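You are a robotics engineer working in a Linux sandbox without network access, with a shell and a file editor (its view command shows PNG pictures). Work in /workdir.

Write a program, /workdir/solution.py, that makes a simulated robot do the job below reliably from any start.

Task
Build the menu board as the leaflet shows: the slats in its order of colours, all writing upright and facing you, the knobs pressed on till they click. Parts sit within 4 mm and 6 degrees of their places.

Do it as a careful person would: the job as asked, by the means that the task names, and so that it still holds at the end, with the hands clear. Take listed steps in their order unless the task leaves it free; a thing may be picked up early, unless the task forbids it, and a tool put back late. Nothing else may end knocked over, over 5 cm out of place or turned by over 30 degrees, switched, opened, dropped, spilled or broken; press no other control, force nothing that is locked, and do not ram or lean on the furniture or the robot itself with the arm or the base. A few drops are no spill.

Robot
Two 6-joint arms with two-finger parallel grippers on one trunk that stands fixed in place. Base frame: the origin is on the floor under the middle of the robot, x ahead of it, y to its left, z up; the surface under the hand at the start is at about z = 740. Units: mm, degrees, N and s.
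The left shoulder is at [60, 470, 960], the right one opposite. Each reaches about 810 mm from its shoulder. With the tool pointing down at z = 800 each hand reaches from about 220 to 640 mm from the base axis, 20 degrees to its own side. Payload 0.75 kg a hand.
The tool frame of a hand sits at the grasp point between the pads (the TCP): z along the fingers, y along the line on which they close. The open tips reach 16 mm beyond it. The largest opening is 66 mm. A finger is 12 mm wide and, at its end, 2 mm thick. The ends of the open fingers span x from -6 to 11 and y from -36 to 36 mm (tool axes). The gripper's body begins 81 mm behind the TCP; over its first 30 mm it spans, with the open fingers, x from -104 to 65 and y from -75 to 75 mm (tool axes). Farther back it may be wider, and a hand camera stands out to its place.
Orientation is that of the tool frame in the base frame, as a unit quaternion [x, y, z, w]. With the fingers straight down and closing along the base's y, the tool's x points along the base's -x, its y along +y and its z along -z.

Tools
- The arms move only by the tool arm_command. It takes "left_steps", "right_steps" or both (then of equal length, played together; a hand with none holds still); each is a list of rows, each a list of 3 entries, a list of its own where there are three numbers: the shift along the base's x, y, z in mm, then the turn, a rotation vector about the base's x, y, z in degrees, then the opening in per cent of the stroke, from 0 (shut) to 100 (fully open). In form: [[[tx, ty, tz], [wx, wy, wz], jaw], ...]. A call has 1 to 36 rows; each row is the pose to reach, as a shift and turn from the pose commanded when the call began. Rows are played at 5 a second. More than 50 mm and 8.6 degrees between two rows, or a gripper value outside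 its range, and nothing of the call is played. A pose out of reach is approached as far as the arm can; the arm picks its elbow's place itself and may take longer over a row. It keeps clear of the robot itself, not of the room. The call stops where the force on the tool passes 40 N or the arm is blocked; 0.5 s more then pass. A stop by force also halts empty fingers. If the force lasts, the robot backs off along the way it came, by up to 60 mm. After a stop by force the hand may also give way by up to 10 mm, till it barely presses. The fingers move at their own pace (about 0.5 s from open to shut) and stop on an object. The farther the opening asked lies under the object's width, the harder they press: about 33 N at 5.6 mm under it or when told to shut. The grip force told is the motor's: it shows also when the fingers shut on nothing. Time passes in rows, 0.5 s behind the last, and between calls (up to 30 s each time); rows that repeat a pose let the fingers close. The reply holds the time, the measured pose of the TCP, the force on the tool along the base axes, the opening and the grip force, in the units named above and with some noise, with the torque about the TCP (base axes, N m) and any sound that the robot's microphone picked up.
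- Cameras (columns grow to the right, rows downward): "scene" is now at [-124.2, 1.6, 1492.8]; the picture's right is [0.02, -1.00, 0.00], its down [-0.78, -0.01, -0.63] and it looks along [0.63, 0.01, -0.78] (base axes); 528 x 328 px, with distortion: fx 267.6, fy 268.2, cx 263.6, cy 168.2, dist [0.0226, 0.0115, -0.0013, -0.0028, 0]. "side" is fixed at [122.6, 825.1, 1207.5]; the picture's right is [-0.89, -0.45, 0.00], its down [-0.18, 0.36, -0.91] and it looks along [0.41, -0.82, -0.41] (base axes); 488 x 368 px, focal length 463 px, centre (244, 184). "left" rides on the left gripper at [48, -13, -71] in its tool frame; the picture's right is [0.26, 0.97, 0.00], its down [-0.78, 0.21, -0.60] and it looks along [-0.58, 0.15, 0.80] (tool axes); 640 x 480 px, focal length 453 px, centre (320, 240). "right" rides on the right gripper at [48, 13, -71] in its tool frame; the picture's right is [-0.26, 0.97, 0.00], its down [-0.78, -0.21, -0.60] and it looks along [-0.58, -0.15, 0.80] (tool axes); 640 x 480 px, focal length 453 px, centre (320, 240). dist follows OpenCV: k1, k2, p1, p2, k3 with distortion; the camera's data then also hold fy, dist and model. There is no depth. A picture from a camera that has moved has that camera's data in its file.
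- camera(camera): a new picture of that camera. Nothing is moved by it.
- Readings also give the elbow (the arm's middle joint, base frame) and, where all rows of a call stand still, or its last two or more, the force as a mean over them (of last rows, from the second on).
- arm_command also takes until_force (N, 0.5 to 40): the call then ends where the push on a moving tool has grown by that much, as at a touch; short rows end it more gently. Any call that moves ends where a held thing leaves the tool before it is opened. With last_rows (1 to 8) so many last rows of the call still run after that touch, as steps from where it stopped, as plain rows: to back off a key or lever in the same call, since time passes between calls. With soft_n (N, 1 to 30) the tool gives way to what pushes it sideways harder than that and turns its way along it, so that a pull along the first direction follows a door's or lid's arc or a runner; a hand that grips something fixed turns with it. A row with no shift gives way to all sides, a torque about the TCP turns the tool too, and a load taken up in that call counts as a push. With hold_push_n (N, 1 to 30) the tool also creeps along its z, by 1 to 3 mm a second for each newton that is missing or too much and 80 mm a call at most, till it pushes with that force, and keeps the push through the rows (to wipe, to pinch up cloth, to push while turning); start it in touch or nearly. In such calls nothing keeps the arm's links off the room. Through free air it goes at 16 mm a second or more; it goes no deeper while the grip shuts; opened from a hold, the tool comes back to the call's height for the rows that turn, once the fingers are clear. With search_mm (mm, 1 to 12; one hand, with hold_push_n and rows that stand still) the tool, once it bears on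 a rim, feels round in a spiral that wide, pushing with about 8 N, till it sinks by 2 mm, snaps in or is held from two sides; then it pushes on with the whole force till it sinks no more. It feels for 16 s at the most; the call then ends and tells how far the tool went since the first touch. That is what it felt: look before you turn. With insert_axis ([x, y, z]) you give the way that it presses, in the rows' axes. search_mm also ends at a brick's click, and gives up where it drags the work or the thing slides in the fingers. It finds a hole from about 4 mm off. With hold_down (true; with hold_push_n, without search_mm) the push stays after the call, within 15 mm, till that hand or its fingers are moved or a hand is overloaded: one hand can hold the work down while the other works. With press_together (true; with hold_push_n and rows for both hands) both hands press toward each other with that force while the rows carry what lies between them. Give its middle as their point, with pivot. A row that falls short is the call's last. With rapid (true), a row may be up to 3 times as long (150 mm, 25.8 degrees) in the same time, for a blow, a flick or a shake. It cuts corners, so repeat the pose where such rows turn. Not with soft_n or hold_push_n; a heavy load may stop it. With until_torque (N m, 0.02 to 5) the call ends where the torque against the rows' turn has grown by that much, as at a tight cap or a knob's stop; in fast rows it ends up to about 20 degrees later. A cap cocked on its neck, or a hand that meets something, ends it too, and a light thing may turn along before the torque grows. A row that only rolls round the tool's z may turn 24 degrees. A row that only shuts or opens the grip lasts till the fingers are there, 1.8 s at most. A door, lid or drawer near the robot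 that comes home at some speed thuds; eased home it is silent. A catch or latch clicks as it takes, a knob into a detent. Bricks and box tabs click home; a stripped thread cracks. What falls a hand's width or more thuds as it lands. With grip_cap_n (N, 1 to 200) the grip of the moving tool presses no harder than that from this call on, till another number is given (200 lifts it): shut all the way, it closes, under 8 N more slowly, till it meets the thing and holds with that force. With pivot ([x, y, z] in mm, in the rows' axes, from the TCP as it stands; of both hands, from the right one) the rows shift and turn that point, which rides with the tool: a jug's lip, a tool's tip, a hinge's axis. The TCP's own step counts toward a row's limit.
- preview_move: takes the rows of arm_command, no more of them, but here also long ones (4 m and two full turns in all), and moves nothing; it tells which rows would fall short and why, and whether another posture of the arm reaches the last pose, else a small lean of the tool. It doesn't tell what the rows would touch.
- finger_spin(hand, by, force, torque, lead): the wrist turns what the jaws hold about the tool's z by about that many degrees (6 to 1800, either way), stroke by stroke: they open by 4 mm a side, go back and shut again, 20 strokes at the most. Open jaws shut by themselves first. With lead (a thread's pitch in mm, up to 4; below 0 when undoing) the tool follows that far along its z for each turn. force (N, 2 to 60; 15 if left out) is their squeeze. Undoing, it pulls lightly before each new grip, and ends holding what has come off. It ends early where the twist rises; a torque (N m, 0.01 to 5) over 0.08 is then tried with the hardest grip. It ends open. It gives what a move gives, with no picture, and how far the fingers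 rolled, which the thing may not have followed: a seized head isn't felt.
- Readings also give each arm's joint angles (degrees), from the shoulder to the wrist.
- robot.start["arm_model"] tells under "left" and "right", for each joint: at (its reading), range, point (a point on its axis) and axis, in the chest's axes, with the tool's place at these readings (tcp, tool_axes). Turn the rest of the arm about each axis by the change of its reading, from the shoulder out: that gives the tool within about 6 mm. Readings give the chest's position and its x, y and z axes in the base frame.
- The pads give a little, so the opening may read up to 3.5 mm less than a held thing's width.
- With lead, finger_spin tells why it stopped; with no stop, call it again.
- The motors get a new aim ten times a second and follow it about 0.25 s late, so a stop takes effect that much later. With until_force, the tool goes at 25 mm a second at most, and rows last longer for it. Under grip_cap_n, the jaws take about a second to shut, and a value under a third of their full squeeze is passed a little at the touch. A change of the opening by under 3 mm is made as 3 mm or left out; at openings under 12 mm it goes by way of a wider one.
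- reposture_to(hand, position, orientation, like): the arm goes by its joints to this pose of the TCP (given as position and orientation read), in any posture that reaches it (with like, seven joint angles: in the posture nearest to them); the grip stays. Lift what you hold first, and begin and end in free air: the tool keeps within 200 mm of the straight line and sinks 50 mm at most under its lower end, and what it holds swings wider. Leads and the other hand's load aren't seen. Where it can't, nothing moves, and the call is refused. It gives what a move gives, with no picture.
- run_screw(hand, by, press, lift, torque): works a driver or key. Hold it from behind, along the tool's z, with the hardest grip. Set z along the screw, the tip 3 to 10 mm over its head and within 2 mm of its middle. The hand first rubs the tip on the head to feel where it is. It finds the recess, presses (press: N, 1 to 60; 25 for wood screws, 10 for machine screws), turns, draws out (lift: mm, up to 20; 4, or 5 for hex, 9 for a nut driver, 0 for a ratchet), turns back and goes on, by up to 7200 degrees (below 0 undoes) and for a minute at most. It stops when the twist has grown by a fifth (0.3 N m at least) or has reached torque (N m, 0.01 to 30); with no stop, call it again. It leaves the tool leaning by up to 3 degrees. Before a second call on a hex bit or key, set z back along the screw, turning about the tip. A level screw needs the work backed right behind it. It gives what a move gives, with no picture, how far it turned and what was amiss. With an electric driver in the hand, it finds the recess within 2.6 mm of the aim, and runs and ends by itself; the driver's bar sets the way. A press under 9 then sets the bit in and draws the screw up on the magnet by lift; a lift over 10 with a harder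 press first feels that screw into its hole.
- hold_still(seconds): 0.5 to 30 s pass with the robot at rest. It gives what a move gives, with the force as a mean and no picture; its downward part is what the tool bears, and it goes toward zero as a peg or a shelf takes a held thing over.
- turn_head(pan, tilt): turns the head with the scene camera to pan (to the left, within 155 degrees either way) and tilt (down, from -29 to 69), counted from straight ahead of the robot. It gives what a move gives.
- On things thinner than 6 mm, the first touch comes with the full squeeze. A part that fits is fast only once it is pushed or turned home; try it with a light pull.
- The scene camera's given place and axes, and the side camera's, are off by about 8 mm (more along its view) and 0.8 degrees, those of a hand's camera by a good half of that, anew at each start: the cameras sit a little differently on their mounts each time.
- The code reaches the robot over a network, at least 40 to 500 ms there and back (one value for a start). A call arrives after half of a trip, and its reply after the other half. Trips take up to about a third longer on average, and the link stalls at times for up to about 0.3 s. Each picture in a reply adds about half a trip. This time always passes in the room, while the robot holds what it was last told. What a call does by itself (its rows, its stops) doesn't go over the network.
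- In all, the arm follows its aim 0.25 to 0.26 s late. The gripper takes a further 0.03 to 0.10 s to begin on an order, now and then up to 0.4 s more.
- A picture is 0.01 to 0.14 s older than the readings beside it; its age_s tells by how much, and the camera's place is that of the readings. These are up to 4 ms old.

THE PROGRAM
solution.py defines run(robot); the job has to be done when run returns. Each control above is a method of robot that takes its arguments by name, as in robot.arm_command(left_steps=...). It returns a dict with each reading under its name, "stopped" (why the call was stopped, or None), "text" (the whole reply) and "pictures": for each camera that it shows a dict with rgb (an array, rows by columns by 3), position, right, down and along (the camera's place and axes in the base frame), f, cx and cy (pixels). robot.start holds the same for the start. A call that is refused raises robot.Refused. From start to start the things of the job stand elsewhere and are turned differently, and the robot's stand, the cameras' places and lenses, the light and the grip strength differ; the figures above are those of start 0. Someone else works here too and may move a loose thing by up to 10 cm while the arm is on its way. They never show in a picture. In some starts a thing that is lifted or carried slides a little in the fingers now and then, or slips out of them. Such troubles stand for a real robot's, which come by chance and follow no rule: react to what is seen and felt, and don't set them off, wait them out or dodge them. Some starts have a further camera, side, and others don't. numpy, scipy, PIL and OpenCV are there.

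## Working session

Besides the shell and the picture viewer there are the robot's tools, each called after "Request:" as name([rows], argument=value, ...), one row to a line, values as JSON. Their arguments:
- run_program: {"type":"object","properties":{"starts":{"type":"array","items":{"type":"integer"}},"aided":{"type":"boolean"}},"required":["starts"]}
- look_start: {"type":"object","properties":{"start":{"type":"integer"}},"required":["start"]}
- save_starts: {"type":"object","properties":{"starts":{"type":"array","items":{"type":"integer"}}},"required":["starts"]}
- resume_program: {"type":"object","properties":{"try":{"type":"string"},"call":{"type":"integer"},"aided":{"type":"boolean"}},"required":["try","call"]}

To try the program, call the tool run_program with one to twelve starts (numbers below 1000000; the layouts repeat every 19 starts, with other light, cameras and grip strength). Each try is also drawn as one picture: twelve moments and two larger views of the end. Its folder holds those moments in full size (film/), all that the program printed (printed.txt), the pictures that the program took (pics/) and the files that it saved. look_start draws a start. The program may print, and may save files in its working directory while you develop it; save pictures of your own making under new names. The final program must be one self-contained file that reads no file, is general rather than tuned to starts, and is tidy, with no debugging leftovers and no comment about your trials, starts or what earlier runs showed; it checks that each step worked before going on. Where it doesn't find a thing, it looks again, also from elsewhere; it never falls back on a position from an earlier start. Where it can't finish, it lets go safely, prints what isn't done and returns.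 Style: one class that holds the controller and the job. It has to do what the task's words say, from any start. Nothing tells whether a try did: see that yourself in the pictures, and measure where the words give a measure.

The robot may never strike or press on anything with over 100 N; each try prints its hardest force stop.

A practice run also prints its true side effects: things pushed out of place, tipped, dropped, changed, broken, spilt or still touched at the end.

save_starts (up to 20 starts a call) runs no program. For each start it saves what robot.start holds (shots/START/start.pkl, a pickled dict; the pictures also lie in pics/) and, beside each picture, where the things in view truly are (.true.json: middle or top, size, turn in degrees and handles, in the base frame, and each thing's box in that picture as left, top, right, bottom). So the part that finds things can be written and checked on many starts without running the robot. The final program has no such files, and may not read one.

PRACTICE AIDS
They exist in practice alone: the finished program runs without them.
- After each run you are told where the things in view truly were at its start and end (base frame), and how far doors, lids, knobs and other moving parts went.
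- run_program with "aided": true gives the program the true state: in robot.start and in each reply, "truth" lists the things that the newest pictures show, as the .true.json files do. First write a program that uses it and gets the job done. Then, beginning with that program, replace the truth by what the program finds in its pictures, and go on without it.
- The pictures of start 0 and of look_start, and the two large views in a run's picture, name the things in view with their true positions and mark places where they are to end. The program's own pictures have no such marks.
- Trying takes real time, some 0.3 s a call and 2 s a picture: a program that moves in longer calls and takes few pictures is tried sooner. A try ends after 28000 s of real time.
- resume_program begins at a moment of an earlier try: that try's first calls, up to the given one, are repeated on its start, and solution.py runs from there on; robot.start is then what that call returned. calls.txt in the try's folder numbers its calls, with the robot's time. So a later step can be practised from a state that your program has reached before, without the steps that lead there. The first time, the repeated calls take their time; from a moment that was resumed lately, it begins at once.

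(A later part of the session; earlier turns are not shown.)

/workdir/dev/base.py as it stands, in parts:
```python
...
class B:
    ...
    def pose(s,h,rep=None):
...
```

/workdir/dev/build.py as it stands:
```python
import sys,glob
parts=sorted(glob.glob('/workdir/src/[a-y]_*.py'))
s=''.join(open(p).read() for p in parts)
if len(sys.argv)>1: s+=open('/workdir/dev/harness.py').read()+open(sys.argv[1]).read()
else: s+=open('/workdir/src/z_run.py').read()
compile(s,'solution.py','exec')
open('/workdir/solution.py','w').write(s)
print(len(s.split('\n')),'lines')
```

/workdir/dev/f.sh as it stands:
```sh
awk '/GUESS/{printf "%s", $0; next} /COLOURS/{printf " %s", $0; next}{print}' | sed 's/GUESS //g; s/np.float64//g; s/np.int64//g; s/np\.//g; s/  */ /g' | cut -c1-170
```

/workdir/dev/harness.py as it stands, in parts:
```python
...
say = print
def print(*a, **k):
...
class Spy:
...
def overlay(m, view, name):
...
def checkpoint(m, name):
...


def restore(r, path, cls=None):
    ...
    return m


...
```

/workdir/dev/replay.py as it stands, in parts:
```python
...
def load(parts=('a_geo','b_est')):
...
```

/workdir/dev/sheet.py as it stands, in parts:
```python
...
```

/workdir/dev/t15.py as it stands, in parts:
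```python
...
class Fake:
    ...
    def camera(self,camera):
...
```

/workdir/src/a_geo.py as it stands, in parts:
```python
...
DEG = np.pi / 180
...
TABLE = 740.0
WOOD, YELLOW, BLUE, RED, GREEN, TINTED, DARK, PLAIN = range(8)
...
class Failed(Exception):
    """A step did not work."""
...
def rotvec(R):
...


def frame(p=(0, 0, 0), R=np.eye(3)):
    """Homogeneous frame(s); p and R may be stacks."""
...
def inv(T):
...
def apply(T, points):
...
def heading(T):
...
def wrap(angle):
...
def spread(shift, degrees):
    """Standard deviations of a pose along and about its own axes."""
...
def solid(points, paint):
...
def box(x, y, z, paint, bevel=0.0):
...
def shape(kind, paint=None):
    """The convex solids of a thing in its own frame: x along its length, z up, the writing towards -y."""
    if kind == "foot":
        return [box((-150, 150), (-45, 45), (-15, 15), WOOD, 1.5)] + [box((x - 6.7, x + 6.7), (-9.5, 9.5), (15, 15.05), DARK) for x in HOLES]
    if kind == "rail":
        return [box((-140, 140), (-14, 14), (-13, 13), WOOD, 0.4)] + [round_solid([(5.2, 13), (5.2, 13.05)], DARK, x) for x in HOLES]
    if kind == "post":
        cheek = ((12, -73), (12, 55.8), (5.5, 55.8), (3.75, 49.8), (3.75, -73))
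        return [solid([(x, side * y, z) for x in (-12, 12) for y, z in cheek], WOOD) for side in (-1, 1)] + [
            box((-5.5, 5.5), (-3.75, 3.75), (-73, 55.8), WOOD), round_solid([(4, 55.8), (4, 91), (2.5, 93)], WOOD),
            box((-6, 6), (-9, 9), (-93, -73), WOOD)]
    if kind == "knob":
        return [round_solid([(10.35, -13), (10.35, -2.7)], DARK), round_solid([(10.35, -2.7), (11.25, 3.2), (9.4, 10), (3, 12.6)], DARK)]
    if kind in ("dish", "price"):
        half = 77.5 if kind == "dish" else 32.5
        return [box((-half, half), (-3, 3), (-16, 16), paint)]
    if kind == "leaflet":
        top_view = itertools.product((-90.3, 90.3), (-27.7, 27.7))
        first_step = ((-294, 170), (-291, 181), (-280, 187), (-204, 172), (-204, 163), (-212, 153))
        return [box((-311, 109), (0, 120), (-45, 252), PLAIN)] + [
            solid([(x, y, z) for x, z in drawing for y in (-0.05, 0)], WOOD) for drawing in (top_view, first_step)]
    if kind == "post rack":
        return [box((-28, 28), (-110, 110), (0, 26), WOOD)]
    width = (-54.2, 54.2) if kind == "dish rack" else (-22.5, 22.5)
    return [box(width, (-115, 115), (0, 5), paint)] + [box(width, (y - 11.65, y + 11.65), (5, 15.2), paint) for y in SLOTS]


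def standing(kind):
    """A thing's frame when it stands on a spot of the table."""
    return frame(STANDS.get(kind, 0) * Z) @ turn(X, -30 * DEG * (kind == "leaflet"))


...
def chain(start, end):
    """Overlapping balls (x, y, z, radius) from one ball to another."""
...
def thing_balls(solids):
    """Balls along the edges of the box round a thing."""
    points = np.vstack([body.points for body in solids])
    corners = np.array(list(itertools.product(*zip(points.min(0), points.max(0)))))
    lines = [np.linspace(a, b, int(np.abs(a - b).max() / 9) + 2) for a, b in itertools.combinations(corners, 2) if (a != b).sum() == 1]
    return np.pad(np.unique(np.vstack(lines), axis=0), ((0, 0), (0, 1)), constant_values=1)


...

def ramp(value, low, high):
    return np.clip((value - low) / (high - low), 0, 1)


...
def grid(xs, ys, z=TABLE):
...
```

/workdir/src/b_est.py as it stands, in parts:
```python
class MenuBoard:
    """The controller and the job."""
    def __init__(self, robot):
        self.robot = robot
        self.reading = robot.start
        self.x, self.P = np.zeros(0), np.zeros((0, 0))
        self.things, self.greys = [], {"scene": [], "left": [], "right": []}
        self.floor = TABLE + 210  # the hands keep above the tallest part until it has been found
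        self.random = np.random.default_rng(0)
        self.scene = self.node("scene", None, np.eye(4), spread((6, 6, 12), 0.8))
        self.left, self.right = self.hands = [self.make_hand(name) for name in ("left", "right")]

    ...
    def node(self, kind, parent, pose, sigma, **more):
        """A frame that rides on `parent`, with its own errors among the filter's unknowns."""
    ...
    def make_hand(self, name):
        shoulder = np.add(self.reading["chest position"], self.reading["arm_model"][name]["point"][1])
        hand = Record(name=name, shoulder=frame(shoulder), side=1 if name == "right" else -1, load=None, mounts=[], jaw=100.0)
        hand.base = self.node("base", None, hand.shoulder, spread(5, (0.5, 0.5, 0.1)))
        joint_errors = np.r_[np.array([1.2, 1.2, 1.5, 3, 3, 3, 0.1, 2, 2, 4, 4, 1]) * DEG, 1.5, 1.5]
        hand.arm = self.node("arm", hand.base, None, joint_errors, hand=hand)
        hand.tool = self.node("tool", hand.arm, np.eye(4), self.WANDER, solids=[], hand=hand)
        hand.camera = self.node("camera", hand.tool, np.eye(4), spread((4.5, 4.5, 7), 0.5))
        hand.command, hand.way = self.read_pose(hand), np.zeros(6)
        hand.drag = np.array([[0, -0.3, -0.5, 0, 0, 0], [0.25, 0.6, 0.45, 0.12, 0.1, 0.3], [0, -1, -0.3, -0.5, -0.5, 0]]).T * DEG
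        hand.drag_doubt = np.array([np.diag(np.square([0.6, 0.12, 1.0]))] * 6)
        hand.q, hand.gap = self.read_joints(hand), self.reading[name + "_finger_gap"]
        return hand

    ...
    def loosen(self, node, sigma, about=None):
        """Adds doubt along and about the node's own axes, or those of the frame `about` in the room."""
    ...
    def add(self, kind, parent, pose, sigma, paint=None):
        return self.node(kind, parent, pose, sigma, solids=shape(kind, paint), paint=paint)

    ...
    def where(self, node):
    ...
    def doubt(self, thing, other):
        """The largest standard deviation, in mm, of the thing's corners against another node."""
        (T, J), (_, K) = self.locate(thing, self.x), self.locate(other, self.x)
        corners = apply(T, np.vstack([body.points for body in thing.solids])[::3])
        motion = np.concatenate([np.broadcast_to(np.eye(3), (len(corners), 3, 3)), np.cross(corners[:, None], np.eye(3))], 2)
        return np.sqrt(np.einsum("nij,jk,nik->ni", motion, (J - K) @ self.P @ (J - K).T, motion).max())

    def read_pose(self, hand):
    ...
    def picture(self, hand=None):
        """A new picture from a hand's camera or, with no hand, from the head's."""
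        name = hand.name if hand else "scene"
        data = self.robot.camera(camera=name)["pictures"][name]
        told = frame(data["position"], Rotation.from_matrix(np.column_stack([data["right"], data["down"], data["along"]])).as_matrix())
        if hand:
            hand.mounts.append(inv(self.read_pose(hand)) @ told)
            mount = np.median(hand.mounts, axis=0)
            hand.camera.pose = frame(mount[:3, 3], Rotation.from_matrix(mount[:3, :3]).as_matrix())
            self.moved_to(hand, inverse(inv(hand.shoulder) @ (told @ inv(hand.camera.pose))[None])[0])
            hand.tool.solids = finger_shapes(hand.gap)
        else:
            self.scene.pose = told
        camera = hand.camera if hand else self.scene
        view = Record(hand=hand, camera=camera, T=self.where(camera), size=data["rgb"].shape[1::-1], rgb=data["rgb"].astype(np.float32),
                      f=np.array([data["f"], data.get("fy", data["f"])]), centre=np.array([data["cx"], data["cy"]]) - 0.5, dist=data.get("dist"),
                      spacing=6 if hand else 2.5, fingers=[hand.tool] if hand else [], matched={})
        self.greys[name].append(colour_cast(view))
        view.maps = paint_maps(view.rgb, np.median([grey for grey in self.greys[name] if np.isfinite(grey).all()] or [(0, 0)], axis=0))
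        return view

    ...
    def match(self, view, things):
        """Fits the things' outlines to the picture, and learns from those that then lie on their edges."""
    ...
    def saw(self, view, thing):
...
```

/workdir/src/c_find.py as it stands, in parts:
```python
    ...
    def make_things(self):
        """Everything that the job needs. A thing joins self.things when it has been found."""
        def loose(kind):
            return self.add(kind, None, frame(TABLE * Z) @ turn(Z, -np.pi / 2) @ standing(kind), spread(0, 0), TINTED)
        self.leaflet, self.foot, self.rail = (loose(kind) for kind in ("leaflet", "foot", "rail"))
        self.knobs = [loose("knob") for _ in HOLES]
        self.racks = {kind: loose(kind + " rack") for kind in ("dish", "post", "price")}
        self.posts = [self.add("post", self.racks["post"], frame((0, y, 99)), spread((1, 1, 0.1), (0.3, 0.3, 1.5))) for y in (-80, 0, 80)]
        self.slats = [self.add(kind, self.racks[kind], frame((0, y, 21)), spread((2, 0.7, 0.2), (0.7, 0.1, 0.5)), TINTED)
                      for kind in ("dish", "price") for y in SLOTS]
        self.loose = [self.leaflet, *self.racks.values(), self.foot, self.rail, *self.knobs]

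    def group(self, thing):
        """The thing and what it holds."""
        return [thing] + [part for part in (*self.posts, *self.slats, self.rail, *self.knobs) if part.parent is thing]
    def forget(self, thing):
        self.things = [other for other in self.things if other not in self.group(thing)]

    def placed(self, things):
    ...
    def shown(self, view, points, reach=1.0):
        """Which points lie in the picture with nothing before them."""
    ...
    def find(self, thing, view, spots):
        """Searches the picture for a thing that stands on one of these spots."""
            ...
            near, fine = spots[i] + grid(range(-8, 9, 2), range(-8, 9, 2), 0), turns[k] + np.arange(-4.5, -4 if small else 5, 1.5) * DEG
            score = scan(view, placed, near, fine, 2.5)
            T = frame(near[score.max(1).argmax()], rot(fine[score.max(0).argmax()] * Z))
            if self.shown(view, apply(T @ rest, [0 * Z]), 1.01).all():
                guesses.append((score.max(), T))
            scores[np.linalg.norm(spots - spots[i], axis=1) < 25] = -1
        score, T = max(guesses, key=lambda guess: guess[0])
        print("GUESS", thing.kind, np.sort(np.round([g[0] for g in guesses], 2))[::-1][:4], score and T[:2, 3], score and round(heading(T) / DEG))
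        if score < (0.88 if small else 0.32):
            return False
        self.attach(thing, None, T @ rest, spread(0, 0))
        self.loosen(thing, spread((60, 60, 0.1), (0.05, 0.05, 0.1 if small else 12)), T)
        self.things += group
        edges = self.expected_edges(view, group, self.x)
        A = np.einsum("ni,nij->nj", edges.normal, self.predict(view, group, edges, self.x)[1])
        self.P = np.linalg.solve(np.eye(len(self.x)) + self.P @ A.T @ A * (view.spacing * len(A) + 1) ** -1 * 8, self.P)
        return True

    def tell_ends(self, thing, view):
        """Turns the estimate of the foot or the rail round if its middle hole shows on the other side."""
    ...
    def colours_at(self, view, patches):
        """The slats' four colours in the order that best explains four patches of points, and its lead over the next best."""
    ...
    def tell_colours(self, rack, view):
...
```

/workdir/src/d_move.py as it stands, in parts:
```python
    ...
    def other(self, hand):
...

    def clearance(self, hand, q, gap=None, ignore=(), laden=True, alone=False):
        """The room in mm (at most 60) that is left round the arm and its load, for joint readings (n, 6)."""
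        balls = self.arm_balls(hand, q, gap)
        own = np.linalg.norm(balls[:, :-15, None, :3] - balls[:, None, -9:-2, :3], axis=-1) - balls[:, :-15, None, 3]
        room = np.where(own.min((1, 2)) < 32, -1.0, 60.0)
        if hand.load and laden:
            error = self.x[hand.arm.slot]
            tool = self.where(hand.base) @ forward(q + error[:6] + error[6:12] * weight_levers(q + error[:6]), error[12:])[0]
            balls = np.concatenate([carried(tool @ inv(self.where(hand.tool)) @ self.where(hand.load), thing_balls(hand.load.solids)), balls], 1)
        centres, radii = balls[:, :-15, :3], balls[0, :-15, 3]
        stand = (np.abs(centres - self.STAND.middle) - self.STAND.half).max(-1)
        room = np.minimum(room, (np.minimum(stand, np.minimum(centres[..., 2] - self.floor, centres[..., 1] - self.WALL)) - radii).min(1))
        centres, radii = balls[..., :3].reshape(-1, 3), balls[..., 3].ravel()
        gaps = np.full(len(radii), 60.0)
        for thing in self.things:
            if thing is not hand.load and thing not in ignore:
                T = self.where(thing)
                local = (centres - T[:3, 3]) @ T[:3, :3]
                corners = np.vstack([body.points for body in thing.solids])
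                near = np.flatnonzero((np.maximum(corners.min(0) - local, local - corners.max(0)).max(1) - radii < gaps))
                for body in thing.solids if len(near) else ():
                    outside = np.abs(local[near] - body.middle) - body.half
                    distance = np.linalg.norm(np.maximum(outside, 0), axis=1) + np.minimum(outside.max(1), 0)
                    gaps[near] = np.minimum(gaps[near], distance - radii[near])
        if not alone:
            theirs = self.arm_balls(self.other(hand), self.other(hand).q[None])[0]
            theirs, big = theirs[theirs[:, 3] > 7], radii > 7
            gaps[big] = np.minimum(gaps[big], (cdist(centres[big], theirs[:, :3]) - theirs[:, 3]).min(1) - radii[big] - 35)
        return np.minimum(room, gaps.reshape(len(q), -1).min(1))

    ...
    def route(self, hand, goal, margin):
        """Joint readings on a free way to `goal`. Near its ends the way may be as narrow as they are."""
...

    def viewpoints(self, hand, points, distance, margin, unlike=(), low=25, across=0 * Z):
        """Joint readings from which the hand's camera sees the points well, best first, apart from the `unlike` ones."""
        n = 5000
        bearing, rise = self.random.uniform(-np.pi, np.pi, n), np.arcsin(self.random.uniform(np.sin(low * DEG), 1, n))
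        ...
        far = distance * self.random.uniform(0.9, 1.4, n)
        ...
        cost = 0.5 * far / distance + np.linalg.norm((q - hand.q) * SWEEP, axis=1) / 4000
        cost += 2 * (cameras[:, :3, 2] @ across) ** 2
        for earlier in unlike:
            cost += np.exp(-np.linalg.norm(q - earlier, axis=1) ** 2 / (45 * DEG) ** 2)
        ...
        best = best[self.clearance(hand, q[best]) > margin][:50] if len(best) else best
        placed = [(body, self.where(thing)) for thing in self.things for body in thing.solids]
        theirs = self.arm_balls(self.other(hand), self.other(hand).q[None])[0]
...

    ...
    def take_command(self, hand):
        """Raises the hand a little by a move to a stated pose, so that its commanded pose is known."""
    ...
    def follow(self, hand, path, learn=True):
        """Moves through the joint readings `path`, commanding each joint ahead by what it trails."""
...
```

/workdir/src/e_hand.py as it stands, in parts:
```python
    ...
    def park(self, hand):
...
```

View /tmp/a.png

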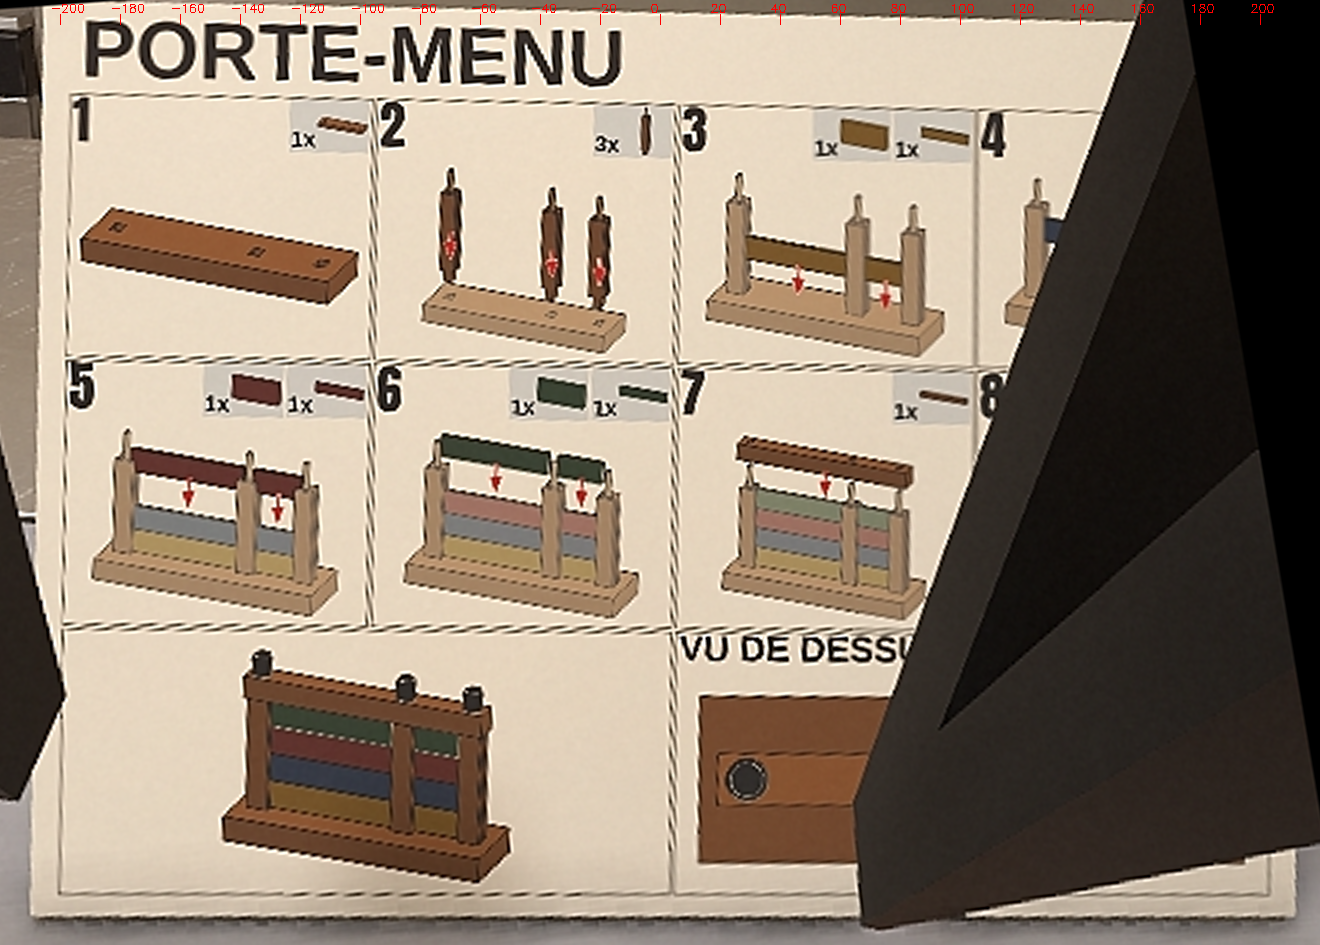

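```bash
cd /workdir && python3 - <<'EOF'
p='src/a_geo.py';s=open(p).read()
a=s.index("        top_view = ");b=s.index('    if kind == "post rack"')
s=s[:a]+'''        drawings = (itertools.product((-90.7, 90.7), (-27.8, 27.8)), ((-242.3, 35.5), (-160.3, 23.8), (-162.7, -17.2), (-241.7, -7.2)),
                    ((-250, -19.8), (-249.7, -12.8), (-242, -6.5), (-154, -16.8), (-154.3, -24.5), (-164.7, -34.5)))
        return [box((-314, 106), (0, 120), (-45.5, 251.5), PLAIN)] + [solid([(x, y, z) for x, z in corners for y in (-0.05, 0)], WOOD) for corners in drawings]
'''+s[b:]
s=s.replace('''def standing(kind):''','''def corners_of(solids):
    points = np.vstack([body.points for body in solids])
    return np.array(list(itertools.product(*zip(points.min(0), points.max(0)))))


def standing(kind):''')
s=s.replace('''    points = np.vstack([body.points for body in solids])
    corners = np.array(list(itertools.product(*zip(points.min(0), points.max(0)))))
    lines =''','''    corners = corners_of(solids)
    lines =''').replace('''    corners = corners_of(solids)
    lines = [np.linspace(a, b, int(np.abs(a - b).max() / 9) + 2) for a, b in itertools.combinations(corners, 2)''','''    lines = [np.linspace(a, b, int(np.abs(a - b).max() / 9) + 2) for a, b in itertools.combinations(corners_of(solids), 2)''')
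s=s.replace("RIM = {","BANDS = [[(x, -0.1, z - 0.16 * (x + 213)) for x in range(-228, -197, 3)] for z in (-8.2, 0.8, 9.8, 18.8)]  # the slats in the leaflet's last drawing\nRIM = {")
open(p,'w').write(s)
p='src/b_est.py';s=open(p).read()
s=s.replace("        self.floor = TABLE + 210  # the hands keep above the tallest part until it has been found\n","")
s=s.replace("load=None, mounts=[], jaw=100.0)","load=None, mounts=[], visited=[], jaw=100.0)\n        hand.floor = TABLE + 210  # it keeps above the tallest part until it has seen where it is")
s=s.replace("solids=shape(kind, paint), paint=paint)","solids=shape(kind, paint), paint=paint, sure=False)")
s=s.replace("corners = apply(T, np.vstack([body.points for body in thing.solids])[::3])","corners = apply(T, corners_of(thing.solids))")
open(p,'w').write(s)
p='src/d_move.py';s=open(p).read()
s=s.replace("self.floor","hand.floor")
s=s.replace("def viewpoints(self, hand, points, distance, margin, unlike=(), low=25, across=0 * Z):","def viewpoints(self, hand, points, distance, margin, low):")
s=s.replace("best first, apart from the `unlike` ones","best first, unlike its last ones").replace("        cost += 2 * (cameras[:, :3, 2] @ across) ** 2\n","").replace("for earlier in unlike:","for earlier in hand.visited[-5:]:")
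open(p,'w').write(s)
p='src/c_find.py';s=open(p).read()
s=s.replace("0.88 if small else 0.32","0.88 if small else 0.55")
s=s.replace('''        self.things = [other for other in self.things if other not in self.group(thing)]
''','''        self.things, thing.sure = [other for other in self.things if other not in self.group(thing)], False
''')
s=s.replace('''        self.things += group
''','''        if thing is self.leaflet:
            self.loosen(thing, spread((0, 0, 3), (2, 0.3, 0)))
        self.things += group
''')
s+='''
    def read_leaflet(self, view):
        bands = [apply(self.where(self.leaflet), band) for band in BANDS]
        self.order, lead = self.colours_at(view, [points[self.shown(view, points, 0.98)] for points in bands])
        print("ORDER", self.order, round(lead, 2))
        return lead > 0.7

    def confirm(self, thing, view):
        """Whether a hand's picture bears a find out, and shows what else has to be known of it."""
        if thing.kind == "post rack":
            return all(self.saw(view, member) for member in self.group(thing)[1:] or [thing])
        if not self.saw(view, thing):
            return False
        if thing is self.leaflet:
            return self.read_leaflet(view)
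        if thing.kind in ("foot", "rail") and len(self.group(thing)) == 1:
            return self.tell_ends(thing, view)
        return thing.kind not in ("dish rack", "price rack") or thing.paint == WOOD or self.tell_colours(thing, view)

    def landmarks(self, thing):
        """The points of a thing that a good view shows."""
        if thing is self.leaflet:
            return apply(self.where(thing), [*BANDS[0][::5], *BANDS[3][::5], (-90, -1, 0), (0, -1, 0), (90, -1, 0)])
        points = corners_of(thing.solids)[1::2]
        return apply(self.where(thing), np.vstack([points, [(x, 0, points[0, 2]) for x in (-45, 45)]]) if thing.kind in ("foot", "rail") else points)

    def view_of(self, points, distance, hands=None, margin=25, low=40):
        """Brings a free hand's camera to where it sees the points, and studies its picture."""
        for hand in hands or sorted(self.hands, key=lambda hand: np.linalg.norm(hand.shoulder[:3, 3] - points.mean(0))):
            self.park(self.other(hand))
            for q in itertools.chain.from_iterable(self.viewpoints(hand, points, distance * k, margin, low)[:2] for k in (1, 1.4, 1.9)):
                try:
                    path = self.route(hand, q, margin)
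                except Failed:
                    continue
                self.follow(hand, path[(len(path) - 1) % 3::3])
                hand.visited.append(q)
                view = self.picture(hand)
                if len(hand.visited) < 3:
                    self.match(view, view.fingers)
                return self.study(view)
        return self.study(self.picture())

    def take_in(self, view):
        """Looks in a picture for all that is missing, and confirms earlier finds."""
        for thing in self.loose:
            if thing not in self.things and self.find(thing, view, self.SPOTS) and view.hand:
                self.match(view, self.group(thing))
            if thing in self.things and view.hand and not thing.sure:
                thing.sure = self.confirm(thing, view)
        self.unsearched[self.shown(view, self.PATCHES)] *= 0.05 if view.hand else 0.2

    SPOTS, PATCHES = grid(range(170, 880, 6), range(-590, 560, 6)), grid(range(200, 720, 20), range(-560, 520, 20), TABLE + 13)

    def take_stock(self):
        """Looks on, from elsewhere each time, till every loose thing has been found and confirmed."""
        misses = dict.fromkeys(self.loose, 0)
        for _ in range(30):
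            doubtful = next((thing for thing in self.loose if thing in self.things and not thing.sure), None)
            if doubtful:
                self.take_in(self.view_of(self.landmarks(doubtful), 170 if doubtful.kind == "knob" else 280))
                misses[doubtful] += 1
                if not doubtful.sure and misses[doubtful] % (1 if doubtful.kind == "knob" else 3) == 0:
                    self.forget(doubtful)
                    self.take_in(self.picture(self.last_hand))
            elif all(thing.sure for thing in self.loose):
                return
            else:
                near = cdist(self.PATCHES, self.PATCHES) < 110
                weight = self.unsearched * (self.room_at(self.PATCHES, self.things) > 8)
                chosen = near[(near @ weight).argmax()]
                self.unsearched[chosen] *= 0.6
                self.take_in(self.view_of(self.PATCHES[chosen & (weight >= weight[chosen].mean())], 300, low=55))
        raise Failed("not found: " + ", ".join(thing.kind for thing in self.loose if not thing.sure))

    def survey(self):
        """Finds everything from the head, then views it with each hand from several sides, which also calibrates the arms."""
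        for hand in self.hands:
            self.take_command(hand)
            self.match(self.picture(hand), [hand.tool])
        for hand in self.hands:
            self.park(hand)
        self.take_in(self.picture())
        for hand in self.hands:
            for k in range(6):
                large = [thing for thing in (*self.racks.values(), self.foot, self.rail) if thing in self.things]
                large.sort(key=lambda thing: hand.side * self.where(thing)[1, 3])
                if k >= 2 and self.racks["post"] in self.things:
                    hand.floor = TABLE
                points = self.landmarks(large[k % min(len(large), 3)]) if large else self.PATCHES[self.PATCHES[:, 1] * hand.side < 0]
                self.take_in(self.view_of(points, 350 if k < 2 else 260, [hand], 30, 55 if k < 2 else 45))
        self.take_stock()
        for hand in self.hands:
            hand.floor = TABLE
'''
s=s.replace("self.rail, *self.knobs]\n\n","self.rail, *self.knobs]\n        self.unsearched, self.order = np.ones(len(self.PATCHES)), None\n\n",1)
s=s.replace('''                self.take_in(self.view_of(self.landmarks(doubtful), 170 if doubtful.kind == "knob" else 280))
''','''                view = self.view_of(self.landmarks(doubtful), 170 if doubtful.kind == "knob" else 280)
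                self.take_in(view)
''').replace("self.take_in(self.picture(self.last_hand))","self.take_in(view)")
open(p,'w').write(s)
p='src/d_move.py';s=open(p).read()
a=s.index("        gaps = np.full(len(radii), 60.0)");b=s.index("        if not alone:")
s=s[:a]+'''        gaps = self.room_at(centres, [thing for thing in self.things if thing is not hand.load and thing not in ignore], radii)
'''+s[b:]
s=s.replace('''    def clearance(''','''    def room_at(self, centres, things, radii=0.0):
        """How far (at most 60 mm) balls are from the nearest of the things."""
        gaps = np.full(len(centres), 60.0) + radii
        for thing in things:
            local, corners = apply(inv(self.where(thing)), centres), corners_of(thing.solids)
            near = np.flatnonzero(np.maximum(corners[0] - local, local - corners[-1]).max(1) < gaps)
            for body in thing.solids if len(near) else ():
                outside = np.abs(local[near] - body.middle) - body.half
                gaps[near] = np.minimum(gaps[near], np.linalg.norm(np.maximum(outside, 0), axis=1) + np.minimum(outside.max(1), 0))
        return gaps - radii

    def clearance(''')
s=s.replace("placed = [(body, self.where(thing)) for thing in self.things for body in thing.solids]","placed = self.placed(self.things)")
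open(p,'w').write(s)
EOF
cat > dev/e10.py <<'EOF'
NAMES={'foot':'menu board foot','rail':'top rail','knob':'post knob','post':'grooved post','dish':'dish slat','price':'price slat'}
_study=MenuBoard.study
def study(m,v):
    _study(m,v)
    if not hasattr(v,'done'):
        v.done=1;overlay(m,v,'v%03d'%m.robot.n)
        print('  look',m.robot.n,v.hand.name if v.hand else 'scene',' '.join('%s%s:%d/%d'%('' if m.saw(v,t) else '!',t.kind,*v.matched[t][:2]) for t in m.things if v.matched.get(t,(0,0))[1]>9 and (not m.saw(v,t) or t.parent is not None and 'rack' not in t.parent.kind)))
    return v
MenuBoard.study=study
def compare(m,truth):
    out=[]
    for t in m.things:
        if t.kind in NAMES:
            T=m.where(t);c=min((x for x in truth if x['name']==NAMES[t.kind]),key=lambda x:np.linalg.norm(x['centre']-T[:3,3]))
            out.append((np.linalg.norm(c['centre']-T[:3,3]),abs(wrap(heading(T)-c['yaw']*DEG))/DEG*(t.kind!='knob'),t.kind))
    return 'worst %.1f mm %s, %.1f deg %s'%(max(out)[0],max(out)[2],*max(o[1:] for o in out))
def run(robot):
    r=Spy(robot);m=MenuBoard(r);m.make_things()
    try: m.survey()
    finally:
        checkpoint(m,'survey');say(compare(m,robot.start['truth']),m.order,[s.paint for s in m.slats],time.process_time())
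EOF
python3 dev/build.py dev/e10.py
```

```text
1297 lines
```

Request:
run_program(starts=[24,27], aided=true)

```text
start 24: the program ran to its end; ended at 107 s after 33 calls; force stops 0; side effects: none; picture: runs/022_start24/film.png
truly, at the start (base frame, mm): menu board foot middle [464.0, 28.0, 755.0], turned 65.0 degrees; grooved post middle [416.0, -303.0, 839.0], turned -95.0 degrees; grooved post middle [495.0, -310.0, 839.0], turned -95.0 degrees; grooved post middle [575.0, -317.0, 839.0], turned -95.0 degrees; dish slat middle [405.0, 341.0, 761.0], turned -97.0 degrees; dish slat middle [286.0, 355.0, 761.0], turned -97.0 degrees; dish slat middle [465.0, 334.0, 761.0], turned -97.0 degrees; dish slat middle [346.0, 348.0, 761.0], turned -97.0 degrees; price slat middle [347.0, -215.0, 761.0], turned -90.0 degrees; price slat middle [467.0, -215.0, 761.0], turned -90.0 degrees; price slat middle [287.0, -215.0, 761.0], turned -90.0 degrees; price slat middle [407.0, -215.0, 761.0], turned -90.0 degrees; top rail middle [308.0, -25.0, 753.0], turned -97.0 degrees; post knob middle [217.0, -47.0, 753.0], turned -7.0 degrees; post knob middle [230.0, -334.0, 753.0], turned -104.0 degrees; post knob middle [241.0, -155.0, 753.0], turned 72.0 degrees
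truly, at the end (base frame, mm): menu board foot middle [464.0, 28.0, 755.0], turned 65.0 degrees; grooved post middle [416.0, -303.0, 839.0], turned -95.0 degrees; grooved post middle [495.0, -310.0, 839.0], turned -95.0 degrees; grooved post middle [575.0, -317.0, 839.0], turned -95.0 degrees; dish slat middle [405.0, 341.0, 761.0], turned -97.0 degrees; dish slat middle [286.0, 355.0, 761.0], turned -97.0 degrees; dish slat middle [465.0, 334.0, 761.0], turned -97.0 degrees; dish slat middle [346.0, 348.0, 761.0], turned -97.0 degrees; price slat middle [347.0, -215.0, 761.0], turned -90.0 degrees; price slat middle [467.0, -215.0, 761.0], turned -90.0 degrees; price slat middle [287.0, -215.0, 761.0], turned -90.0 degrees; price slat middle [407.0, -215.0, 761.0], turned -90.0 degrees; top rail middle [308.0, -25.0, 753.0], turned -97.0 degrees; post knob middle [217.0, -47.0, 753.0], turned -7.0 degrees; post knob middle [230.0, -334.0, 753.0], turned -104.0 degrees; post knob middle [241.0, -155.0, 753.0], turned 72.0 degrees
worst 5.6 mm post, 1.1 deg post (1, 2, 3, 4) [2, 4, 1, 3, 3, 1, 4, 2] 20.545881373

start 27: the program ran to its end; ended at 131 s after 44 calls; force stops 0; side effects: none; picture: runs/022_start27/film.png
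truly, at the start (base frame, mm): menu board foot middle [480.0, -45.0, 755.0], turned -70.0 degrees; grooved post middle [495.0, -397.0, 839.0], turned -79.0 degrees; grooved post middle [574.0, -382.0, 839.0], turned -79.0 degrees; grooved post middle [652.0, -367.0, 839.0], turned -79.0 degrees; dish slat middle [611.0, 308.0, 761.0], turned -66.0 degrees; dish slat middle [501.0, 260.0, 761.0], turned -66.0 degrees; dish slat middle [666.0, 333.0, 761.0], turned -66.0 degrees; dish slat middle [556.0, 284.0, 761.0], turned -66.0 degrees; price slat middle [431.0, -255.0, 761.0], turned -89.0 degrees; price slat middle [551.0, -254.0, 761.0], turned -89.0 degrees; price slat middle [371.0, -256.0, 761.0], turned -89.0 degrees; price slat middle [491.0, -254.0, 761.0], turned -89.0 degrees; top rail middle [336.0, -18.0, 753.0], turned 88.0 degrees; post knob middle [345.0, -346.0, 753.0], turned -127.0 degrees; post knob middle [367.0, -392.0, 753.0], turned -92.0 degrees; post knob middle [403.0, -488.0, 753.0], turned -1.0 degrees
truly, at the end (base frame, mm): menu board foot middle [480.0, -45.0, 755.0], turned -70.0 degrees; grooved post middle [495.0, -397.0, 839.0], turned -79.0 degrees; grooved post middle [574.0, -382.0, 839.0], turned -79.0 degrees; grooved post middle [652.0, -367.0, 839.0], turned -79.0 degrees; dish slat middle [611.0, 308.0, 761.0], turned -66.0 degrees; dish slat middle [501.0, 260.0, 761.0], turned -66.0 degrees; dish slat middle [666.0, 333.0, 761.0], turned -66.0 degrees; dish slat middle [556.0, 284.0, 761.0], turned -66.0 degrees; price slat middle [431.0, -255.0, 761.0], turned -89.0 degrees; price slat middle [551.0, -254.0, 761.0], turned -89.0 degrees; price slat middle [371.0, -256.0, 761.0], turned -89.0 degrees; price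 slat middle [491.0, -254.0, 761.0], turned -89.0 degrees; top rail middle [336.0, -18.0, 753.0], turned 88.0 degrees; post knob middle [345.0, -346.0, 753.0], turned -127.0 degrees; post knob middle [367.0, -392.0, 753.0], turned -92.0 degrees; post knob middle [403.0, -488.0, 753.0], turned -1.0 degrees
worst 5.8 mm dish, 1.2 deg dish (1, 2, 3, 4) [2, 4, 1, 3, 3, 1, 4, 2] 24.954884837
```

```bash
cd /workdir && cat runs/022_start24/log.txt runs/022_start27/log.txt | sed 's/np.float64//g; s/np.int64//g' | cut -c1-150; python3 dev/sheet.py /tmp/a.png 5 0.5 runs/022_start27/v*.jpg
```

```text
GUESS leaflet [0.82 0.52 0.51 0.37] [648.  30.] -82
GUESS dish rack [0.81 0.49 0.46 0.38] [370. 338.] -96
GUESS post rack [0.7  0.41 0.36 0.33] [ 486. -314.] -96
GUESS price rack [0.7  0.47 0.44 0.35] [ 368. -218.] -90
GUESS foot [0.83 0.55 0.54 0.51] [454.  22.] -115
GUESS rail [0.91 0.7  0.69 0.61] [300. -28.] -97
GUESS knob [0.81 0.79 0.  ] [ 220. -336.] -94
GUESS knob [0.81 0.79 0.  ] [ 220. -336.] -94
GUESS knob [0.81 0.79 0.  ] [ 220. -336.] -94
  look 9 left 
ORDER (4, 3, 2, 1) 0.0
COLOURS (2, 4, 1, 3) 2.0
GUESS knob [0.39 0.29 0.  ] [410. 408.] -94
GUESS knob [0.39 0.29 0.  ] [410. 408.] -94
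GUESS knob [0.39 0.29 0.  ] [410. 408.] -94
  look 11 left !dish rack:10/18
ORDER (4, 3, 2, 1) 0.0
COLOURS (3, 1, 4, 2) 1.0
GUESS knob [1.   0.24 0.23 0.23] [ 242. -156.] -94
GUESS knob [0.45 0.24 0.23 0.  ] [ 252. -142.] -94
GUESS knob [0.45 0.24 0.23 0.  ] [ 252. -142.] -94
  look 13 left 
GUESS knob [1.   0.97 0.97 0.41] [218. -50.] -94
GUESS knob [0.97 0.97 0.41 0.26] [ 228. -342.] -94
  look 16 left 
  look 18 left !rail:53/95
ORDER (1, 2, 3, 4) 1.13
  look 20 left 
  look 23 right 
  look 25 right 
  look 27 right 
  look 29 right 
  look 31 right 
  look 33 right 
CHECKPOINT survey call 33
GUESS leaflet [0.84 0.52 0.51 0.37] [ 726. -180.] -79
GUESS dish rack [0.73 0.41 0.34 0.3 ] [594. 302.] -66
GUESS post rack [0.75 0.5  0.43 0.42] [ 592. -376.] -79
GUESS price rack [0.63 0.42 0.4  0.29] [ 472. -248.] -90
GUESS foot [0.98 0.6  0.58 0.57] [492. -40.] -69
GUESS rail [0.88 0.72 0.71 0.63] [348. -14.] -91
GUESS knob [1.   0.99 0.99 0.86] [ 376. -382.] -94
GUESS knob [0.99 0.99 0.88 0.86] [ 348. -334.] -94
GUESS knob [0.99 0.88 0.86 0.84] [ 414. -480.] -94
  look 9 left 
COLOURS (2, 4, 1, 3) 2.0
  look 11 left 
ORDER (4, 3, 2, 1) 0.0
COLOURS (3, 1, 4, 2) 2.0
  look 13 left 
ORDER (4, 3, 2, 1) 0.0
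  look 15 left 
  look 17 left !dish rack:8/11
  look 19 left 
ORDER (1, 2, 4, 3) 0.0
  look 23 right 
ORDER (4, 3, 2, 1) 0.0
  look 25 right 
  look 27 right 
  look 30 right 
  look 32 right 
  look 34 right 
  look 36 right 
ORDER (1, 2, 3, 4) 1.27
  look 38 right 
  look 40 right !price rack:13/41
  look 42 right 
GUESS post rack [0.78 0.47 0.45 0.4 ] [ 578. -382.] -79
  look 44 right 
CHECKPOINT survey call 44
```

View /tmp/a.png

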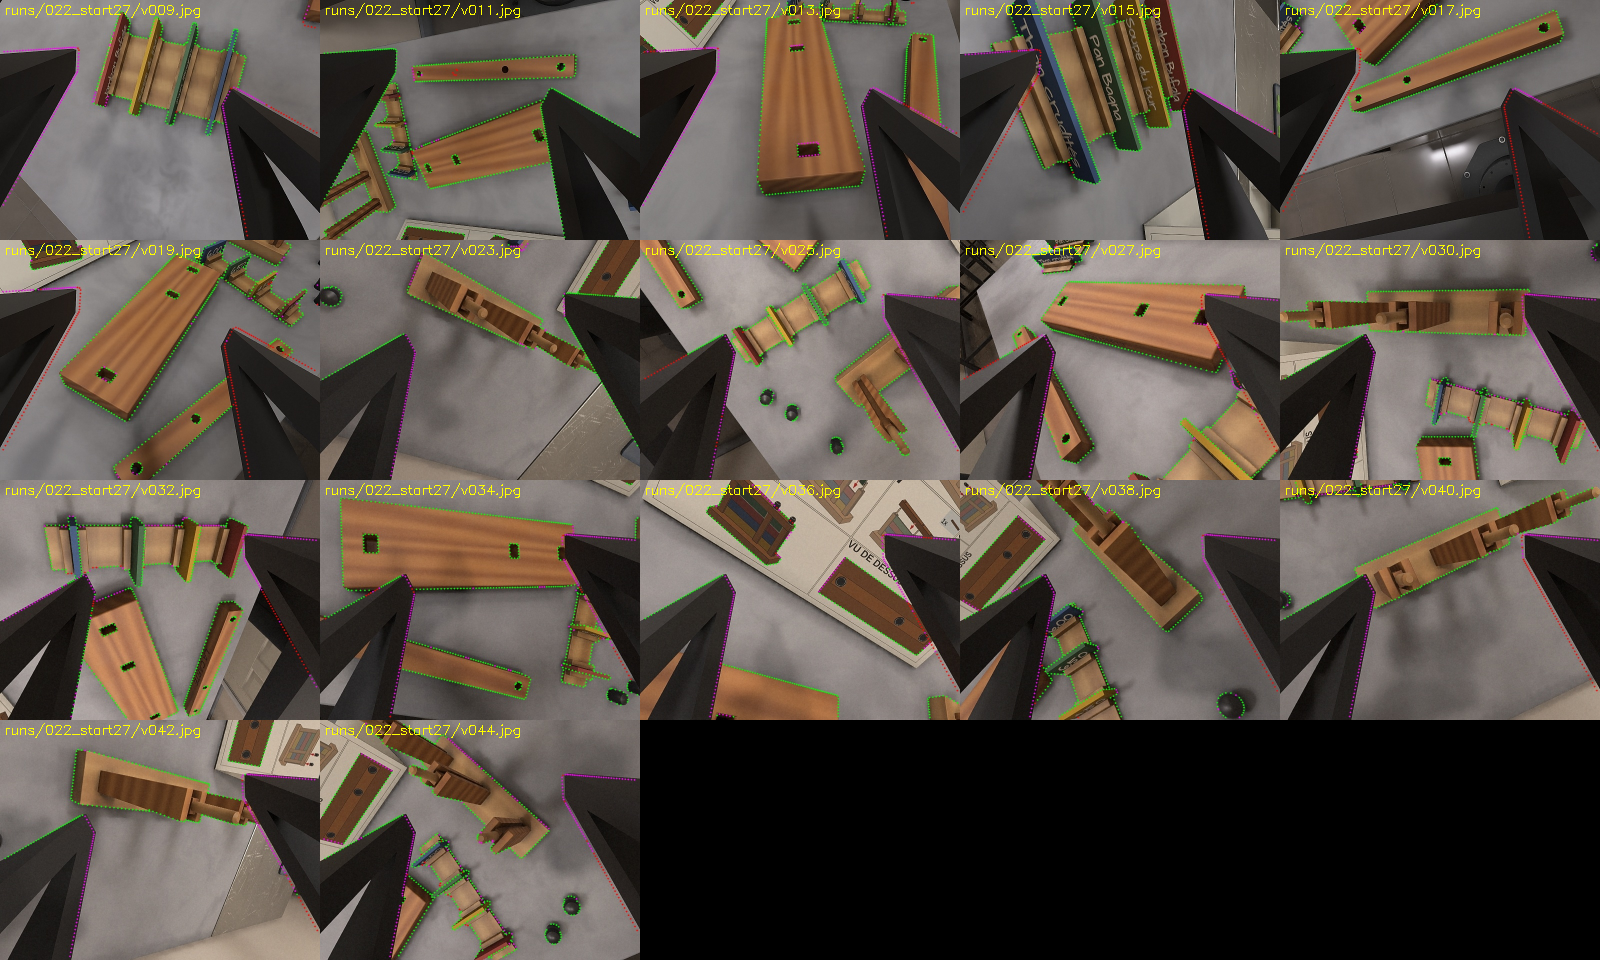

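```bash
cd /workdir && python3 dev/sheet.py /tmp/a.png 3 0.85 runs/022_start27/v009.jpg runs/022_start27/v011.jpg runs/022_start27/v013.jpg runs/022_start27/v019.jpg runs/022_start27/v023.jpg runs/022_start27/v025.jpg; cat runs/022_start27/pics/009_left.json runs/022_start27/pics/01[1-4]_left.json; ls runs/022_start27/pics | head -30
```

```text
{"position": [462.5, 331.9, 1101.7], "right": [-0.7445, -0.6264, -0.2305], "down": [-0.6254, 0.7754, -0.0872], "along": [0.2333, 0.0792, -0.9692], "f": 453.2, "cx": 320.0, "cy": 240.0, "age_s": 0.091}{"position": [315.6, 150.5, 1084.7], "right": [0.1053, 0.892, -0.4396], "down": [0.9594, 0.0252, 0.2808], "along": [0.2616, -0.4514, -0.8532], "f": 453.2, "cx": 320.0, "cy": 240.0, "age_s": 0.104}000_left.json
000_left.png
000_right.json
000_right.png
000_scene.json
000_scene.png
000_side.json
000_side.png
002_left.json
002_left.png
004_right.json
004_right.png
008_scene.json
008_scene.png
011_left.json
011_left.png
014_left.json
014_left.png
017_left.json
017_left.png
020_left.json
020_left.png
023_left.json
023_left.png
026_left.json
026_left.png
031_right.json
031_right.png
034_right.json
034_right.pngcat: runs/022_start27/pics/009_left.json: No such file or directory
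```

View /tmp/a.png

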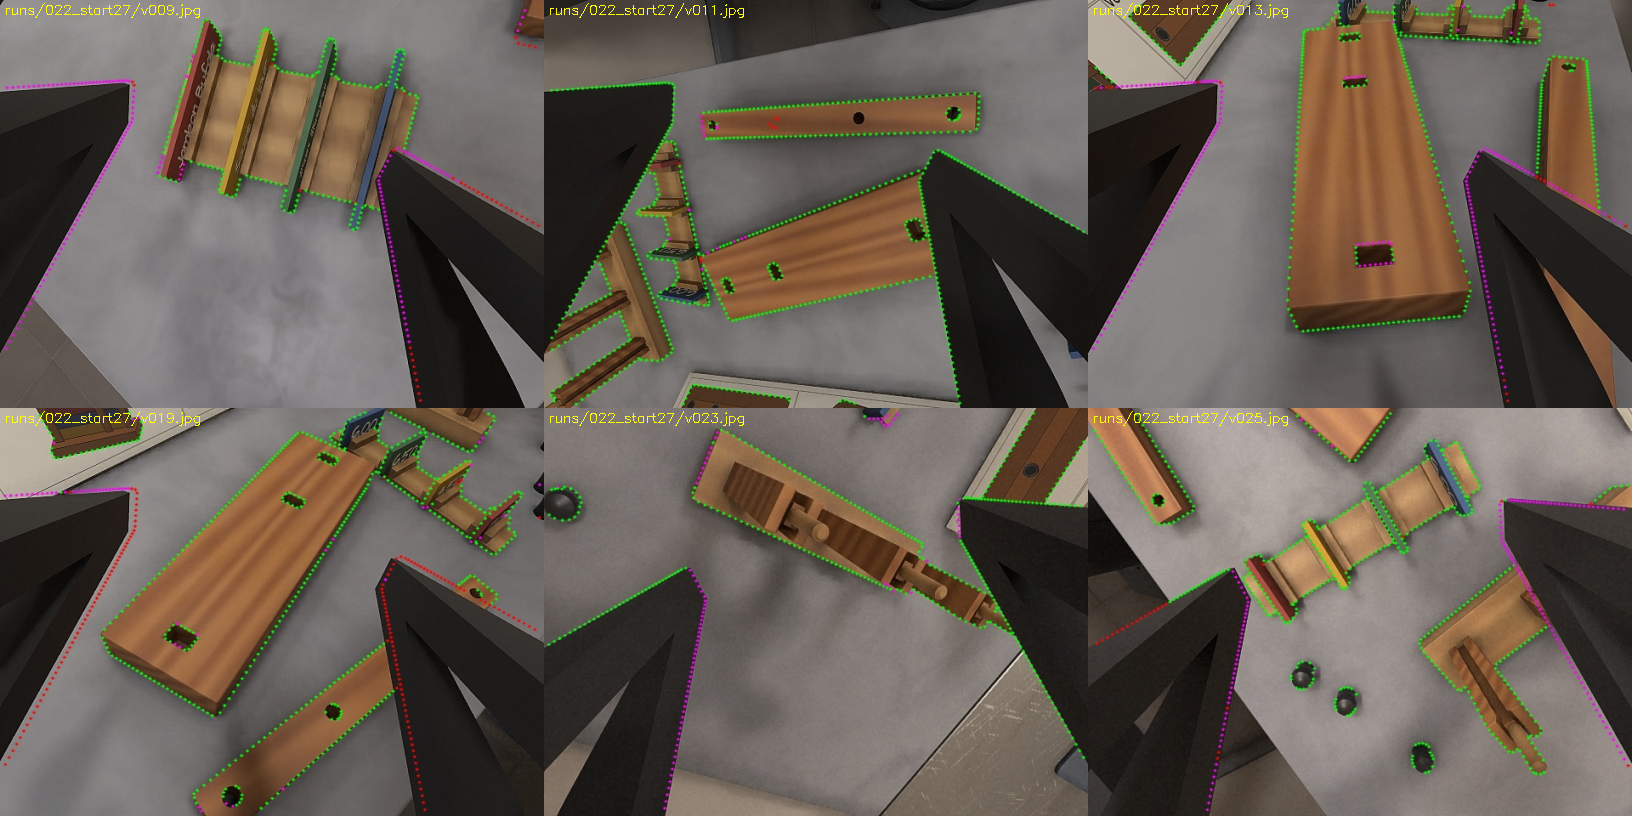

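```bash
cd /workdir/dev && cat > t23.py <<'EOF'
exec(open('t15.py').read())
for run in ('022_start27','022_start24'):
  for c in('left','right'):
    out=[]
    for f in sorted(glob.glob(f'../runs/{run}/pics/*_{c}.png')):
        im=cv2.imread(f).astype(float).mean(2)
        r=(135,240) if c=='left' else (250,135)
        a=im[r[0]-1:r[0]+2].mean(0);b=im[r[1]-1:r[1]+2].mean(0)
        ga=np.diff(a)[120:200];gb=-np.diff(b)[420:520]
        out.append((int(ga.argmax()+120),int(gb.argmax()+420)))
    print(run,c,out)
  m=restore(Fake(),run+'/ck_survey.pkl')
  for h in m.hands: print(h.gap,m.x[h.camera.slot]/spread(1,1),np.sqrt(np.diag(m.P))[h.camera.slot]/spread(1,1),np.std(h.mounts,0)[:3,3])
EOF
python3 t23.py
```

```text
022_start27 left [(150, 445), (150, 445), (150, 445), (150, 445), (150, 445), (198, 445), (150, 445), (150, 445)]
022_start27 right [(186, 489), (186, 489), (186, 489), (186, 489), (186, 489), (186, 489), (186, 489), (186, 475), (186, 489), (186, 489), (186, 489), (186, 489), (186, 489)]
65.9 [ 1.41  0.39  0.49 -0.58  0.33 -0.26] [0.18 0.14 0.12 0.08 0.1  0.05] [0.71 0.77 0.72]
65.9 [-1.58 -1.65  3.81  0.2  -0.22  0.1 ] [0.14 0.1  0.13 0.05 0.07 0.05] [0.58 0.54 0.27]
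022_start24 left [(187, 467), (134, 467), (194, 467), (125, 467), (135, 467), (137, 467), (122, 467), (152, 467)]
022_start24 right [(181, 471), (151, 471), (181, 472), (193, 471), (181, 472), (180, 471), (181, 471), (180, 471)]
65.9 [ 0.87 -8.42  5.88 -0.11 -0.33 -0.06] [0.19 0.13 0.11 0.08 0.11 0.05] [0.46 0.54 0.33]
65.9 [ 0.24  2.52 -1.05  0.32 -0.4   0.5 ] [0.15 0.12 0.12 0.07 0.08 0.04] [0.55 0.49 0.41]
```

```bash
cd /workdir && python3 - <<'EOF'
p='src/b_est.py';s=open(p).read()
s=s.replace('''        told = frame(data["position"], Rotation.from_matrix(np.column_stack([data["right"], data["down"], data["along"]])).as_matrix())
        if hand:
            hand.mounts.append(inv(self.read_pose(hand)) @ told)
            mount = np.median(hand.mounts, axis=0)
            hand.camera.pose = frame(mount[:3, 3], Rotation.from_matrix(mount[:3, :3]).as_matrix())
''','''        told = camera_frame(data)
        if hand:
''')
s=s.replace("load=None, mounts=[], ","load=None, ")
s=s.replace('''        hand.camera = self.node("camera", hand.tool, np.eye(4), spread((4.5, 4.5, 7), 0.5))
''','''        mount = inv(self.read_pose(hand)) @ camera_frame(self.reading["pictures"][name])
        hand.camera = self.node("camera", hand.tool, mount, spread((4.5, 4.5, 7), 0.5))
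''')
open(p,'w').write(s)
p='src/a_geo.py';s=open(p).read()
s=s.replace('''def ramp(''','''def camera_frame(data):
    return frame(data["position"], Rotation.from_matrix(np.column_stack([data["right"], data["down"], data["along"]])).as_matrix())


def ramp(''')
open(p,'w').write(s)
EOF
cd dev && cat > t23.py <<'EOF'
exec(open('t15.py').read())
M={'left':[],'right':[]}
for s in range(19):
    r=Fake();r.start=pickle.load(open(f'../shots/{s}/start.pkl','rb'));m=MenuBoard(r)
    for h in m.hands: M[h.name].append(np.r_[h.camera.pose[:3,3],rotvec(h.camera.pose[:3,:3])/DEG])
for k,v in M.items(): print(k,np.mean(v,0),np.std(v,0))
print(r.start.keys())
EOF
python3 t23.py
```

```text
left [ 47.78 -12.74 -70.36 -31.13 -23.98  72.42] [0.59 0.77 0.18 0.05 0.06 0.05]
right [ 48.36  12.71 -70.78 -25.69 -33.38 100.83] [0.83 0.69 0.55 0.07 0.07 0.05]
dict_keys(['stopped', 'text', 't', 'left_position', 'left_orientation', 'left_ft_force', 'left_wrist_torque', 'left_finger_gap', 'left_grasp_force', 'left_joint angles', 'left_elbow', 'right_position', 'right_orientation', 'right_ft_force', 'right_wrist_torque', 'right_finger_gap', 'right_grasp_force', 'right_joint angles', 'right_elbow', 'chest position', 'chest axes', 'head pan, tilt', 'pictures', 'arm_model'])
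```

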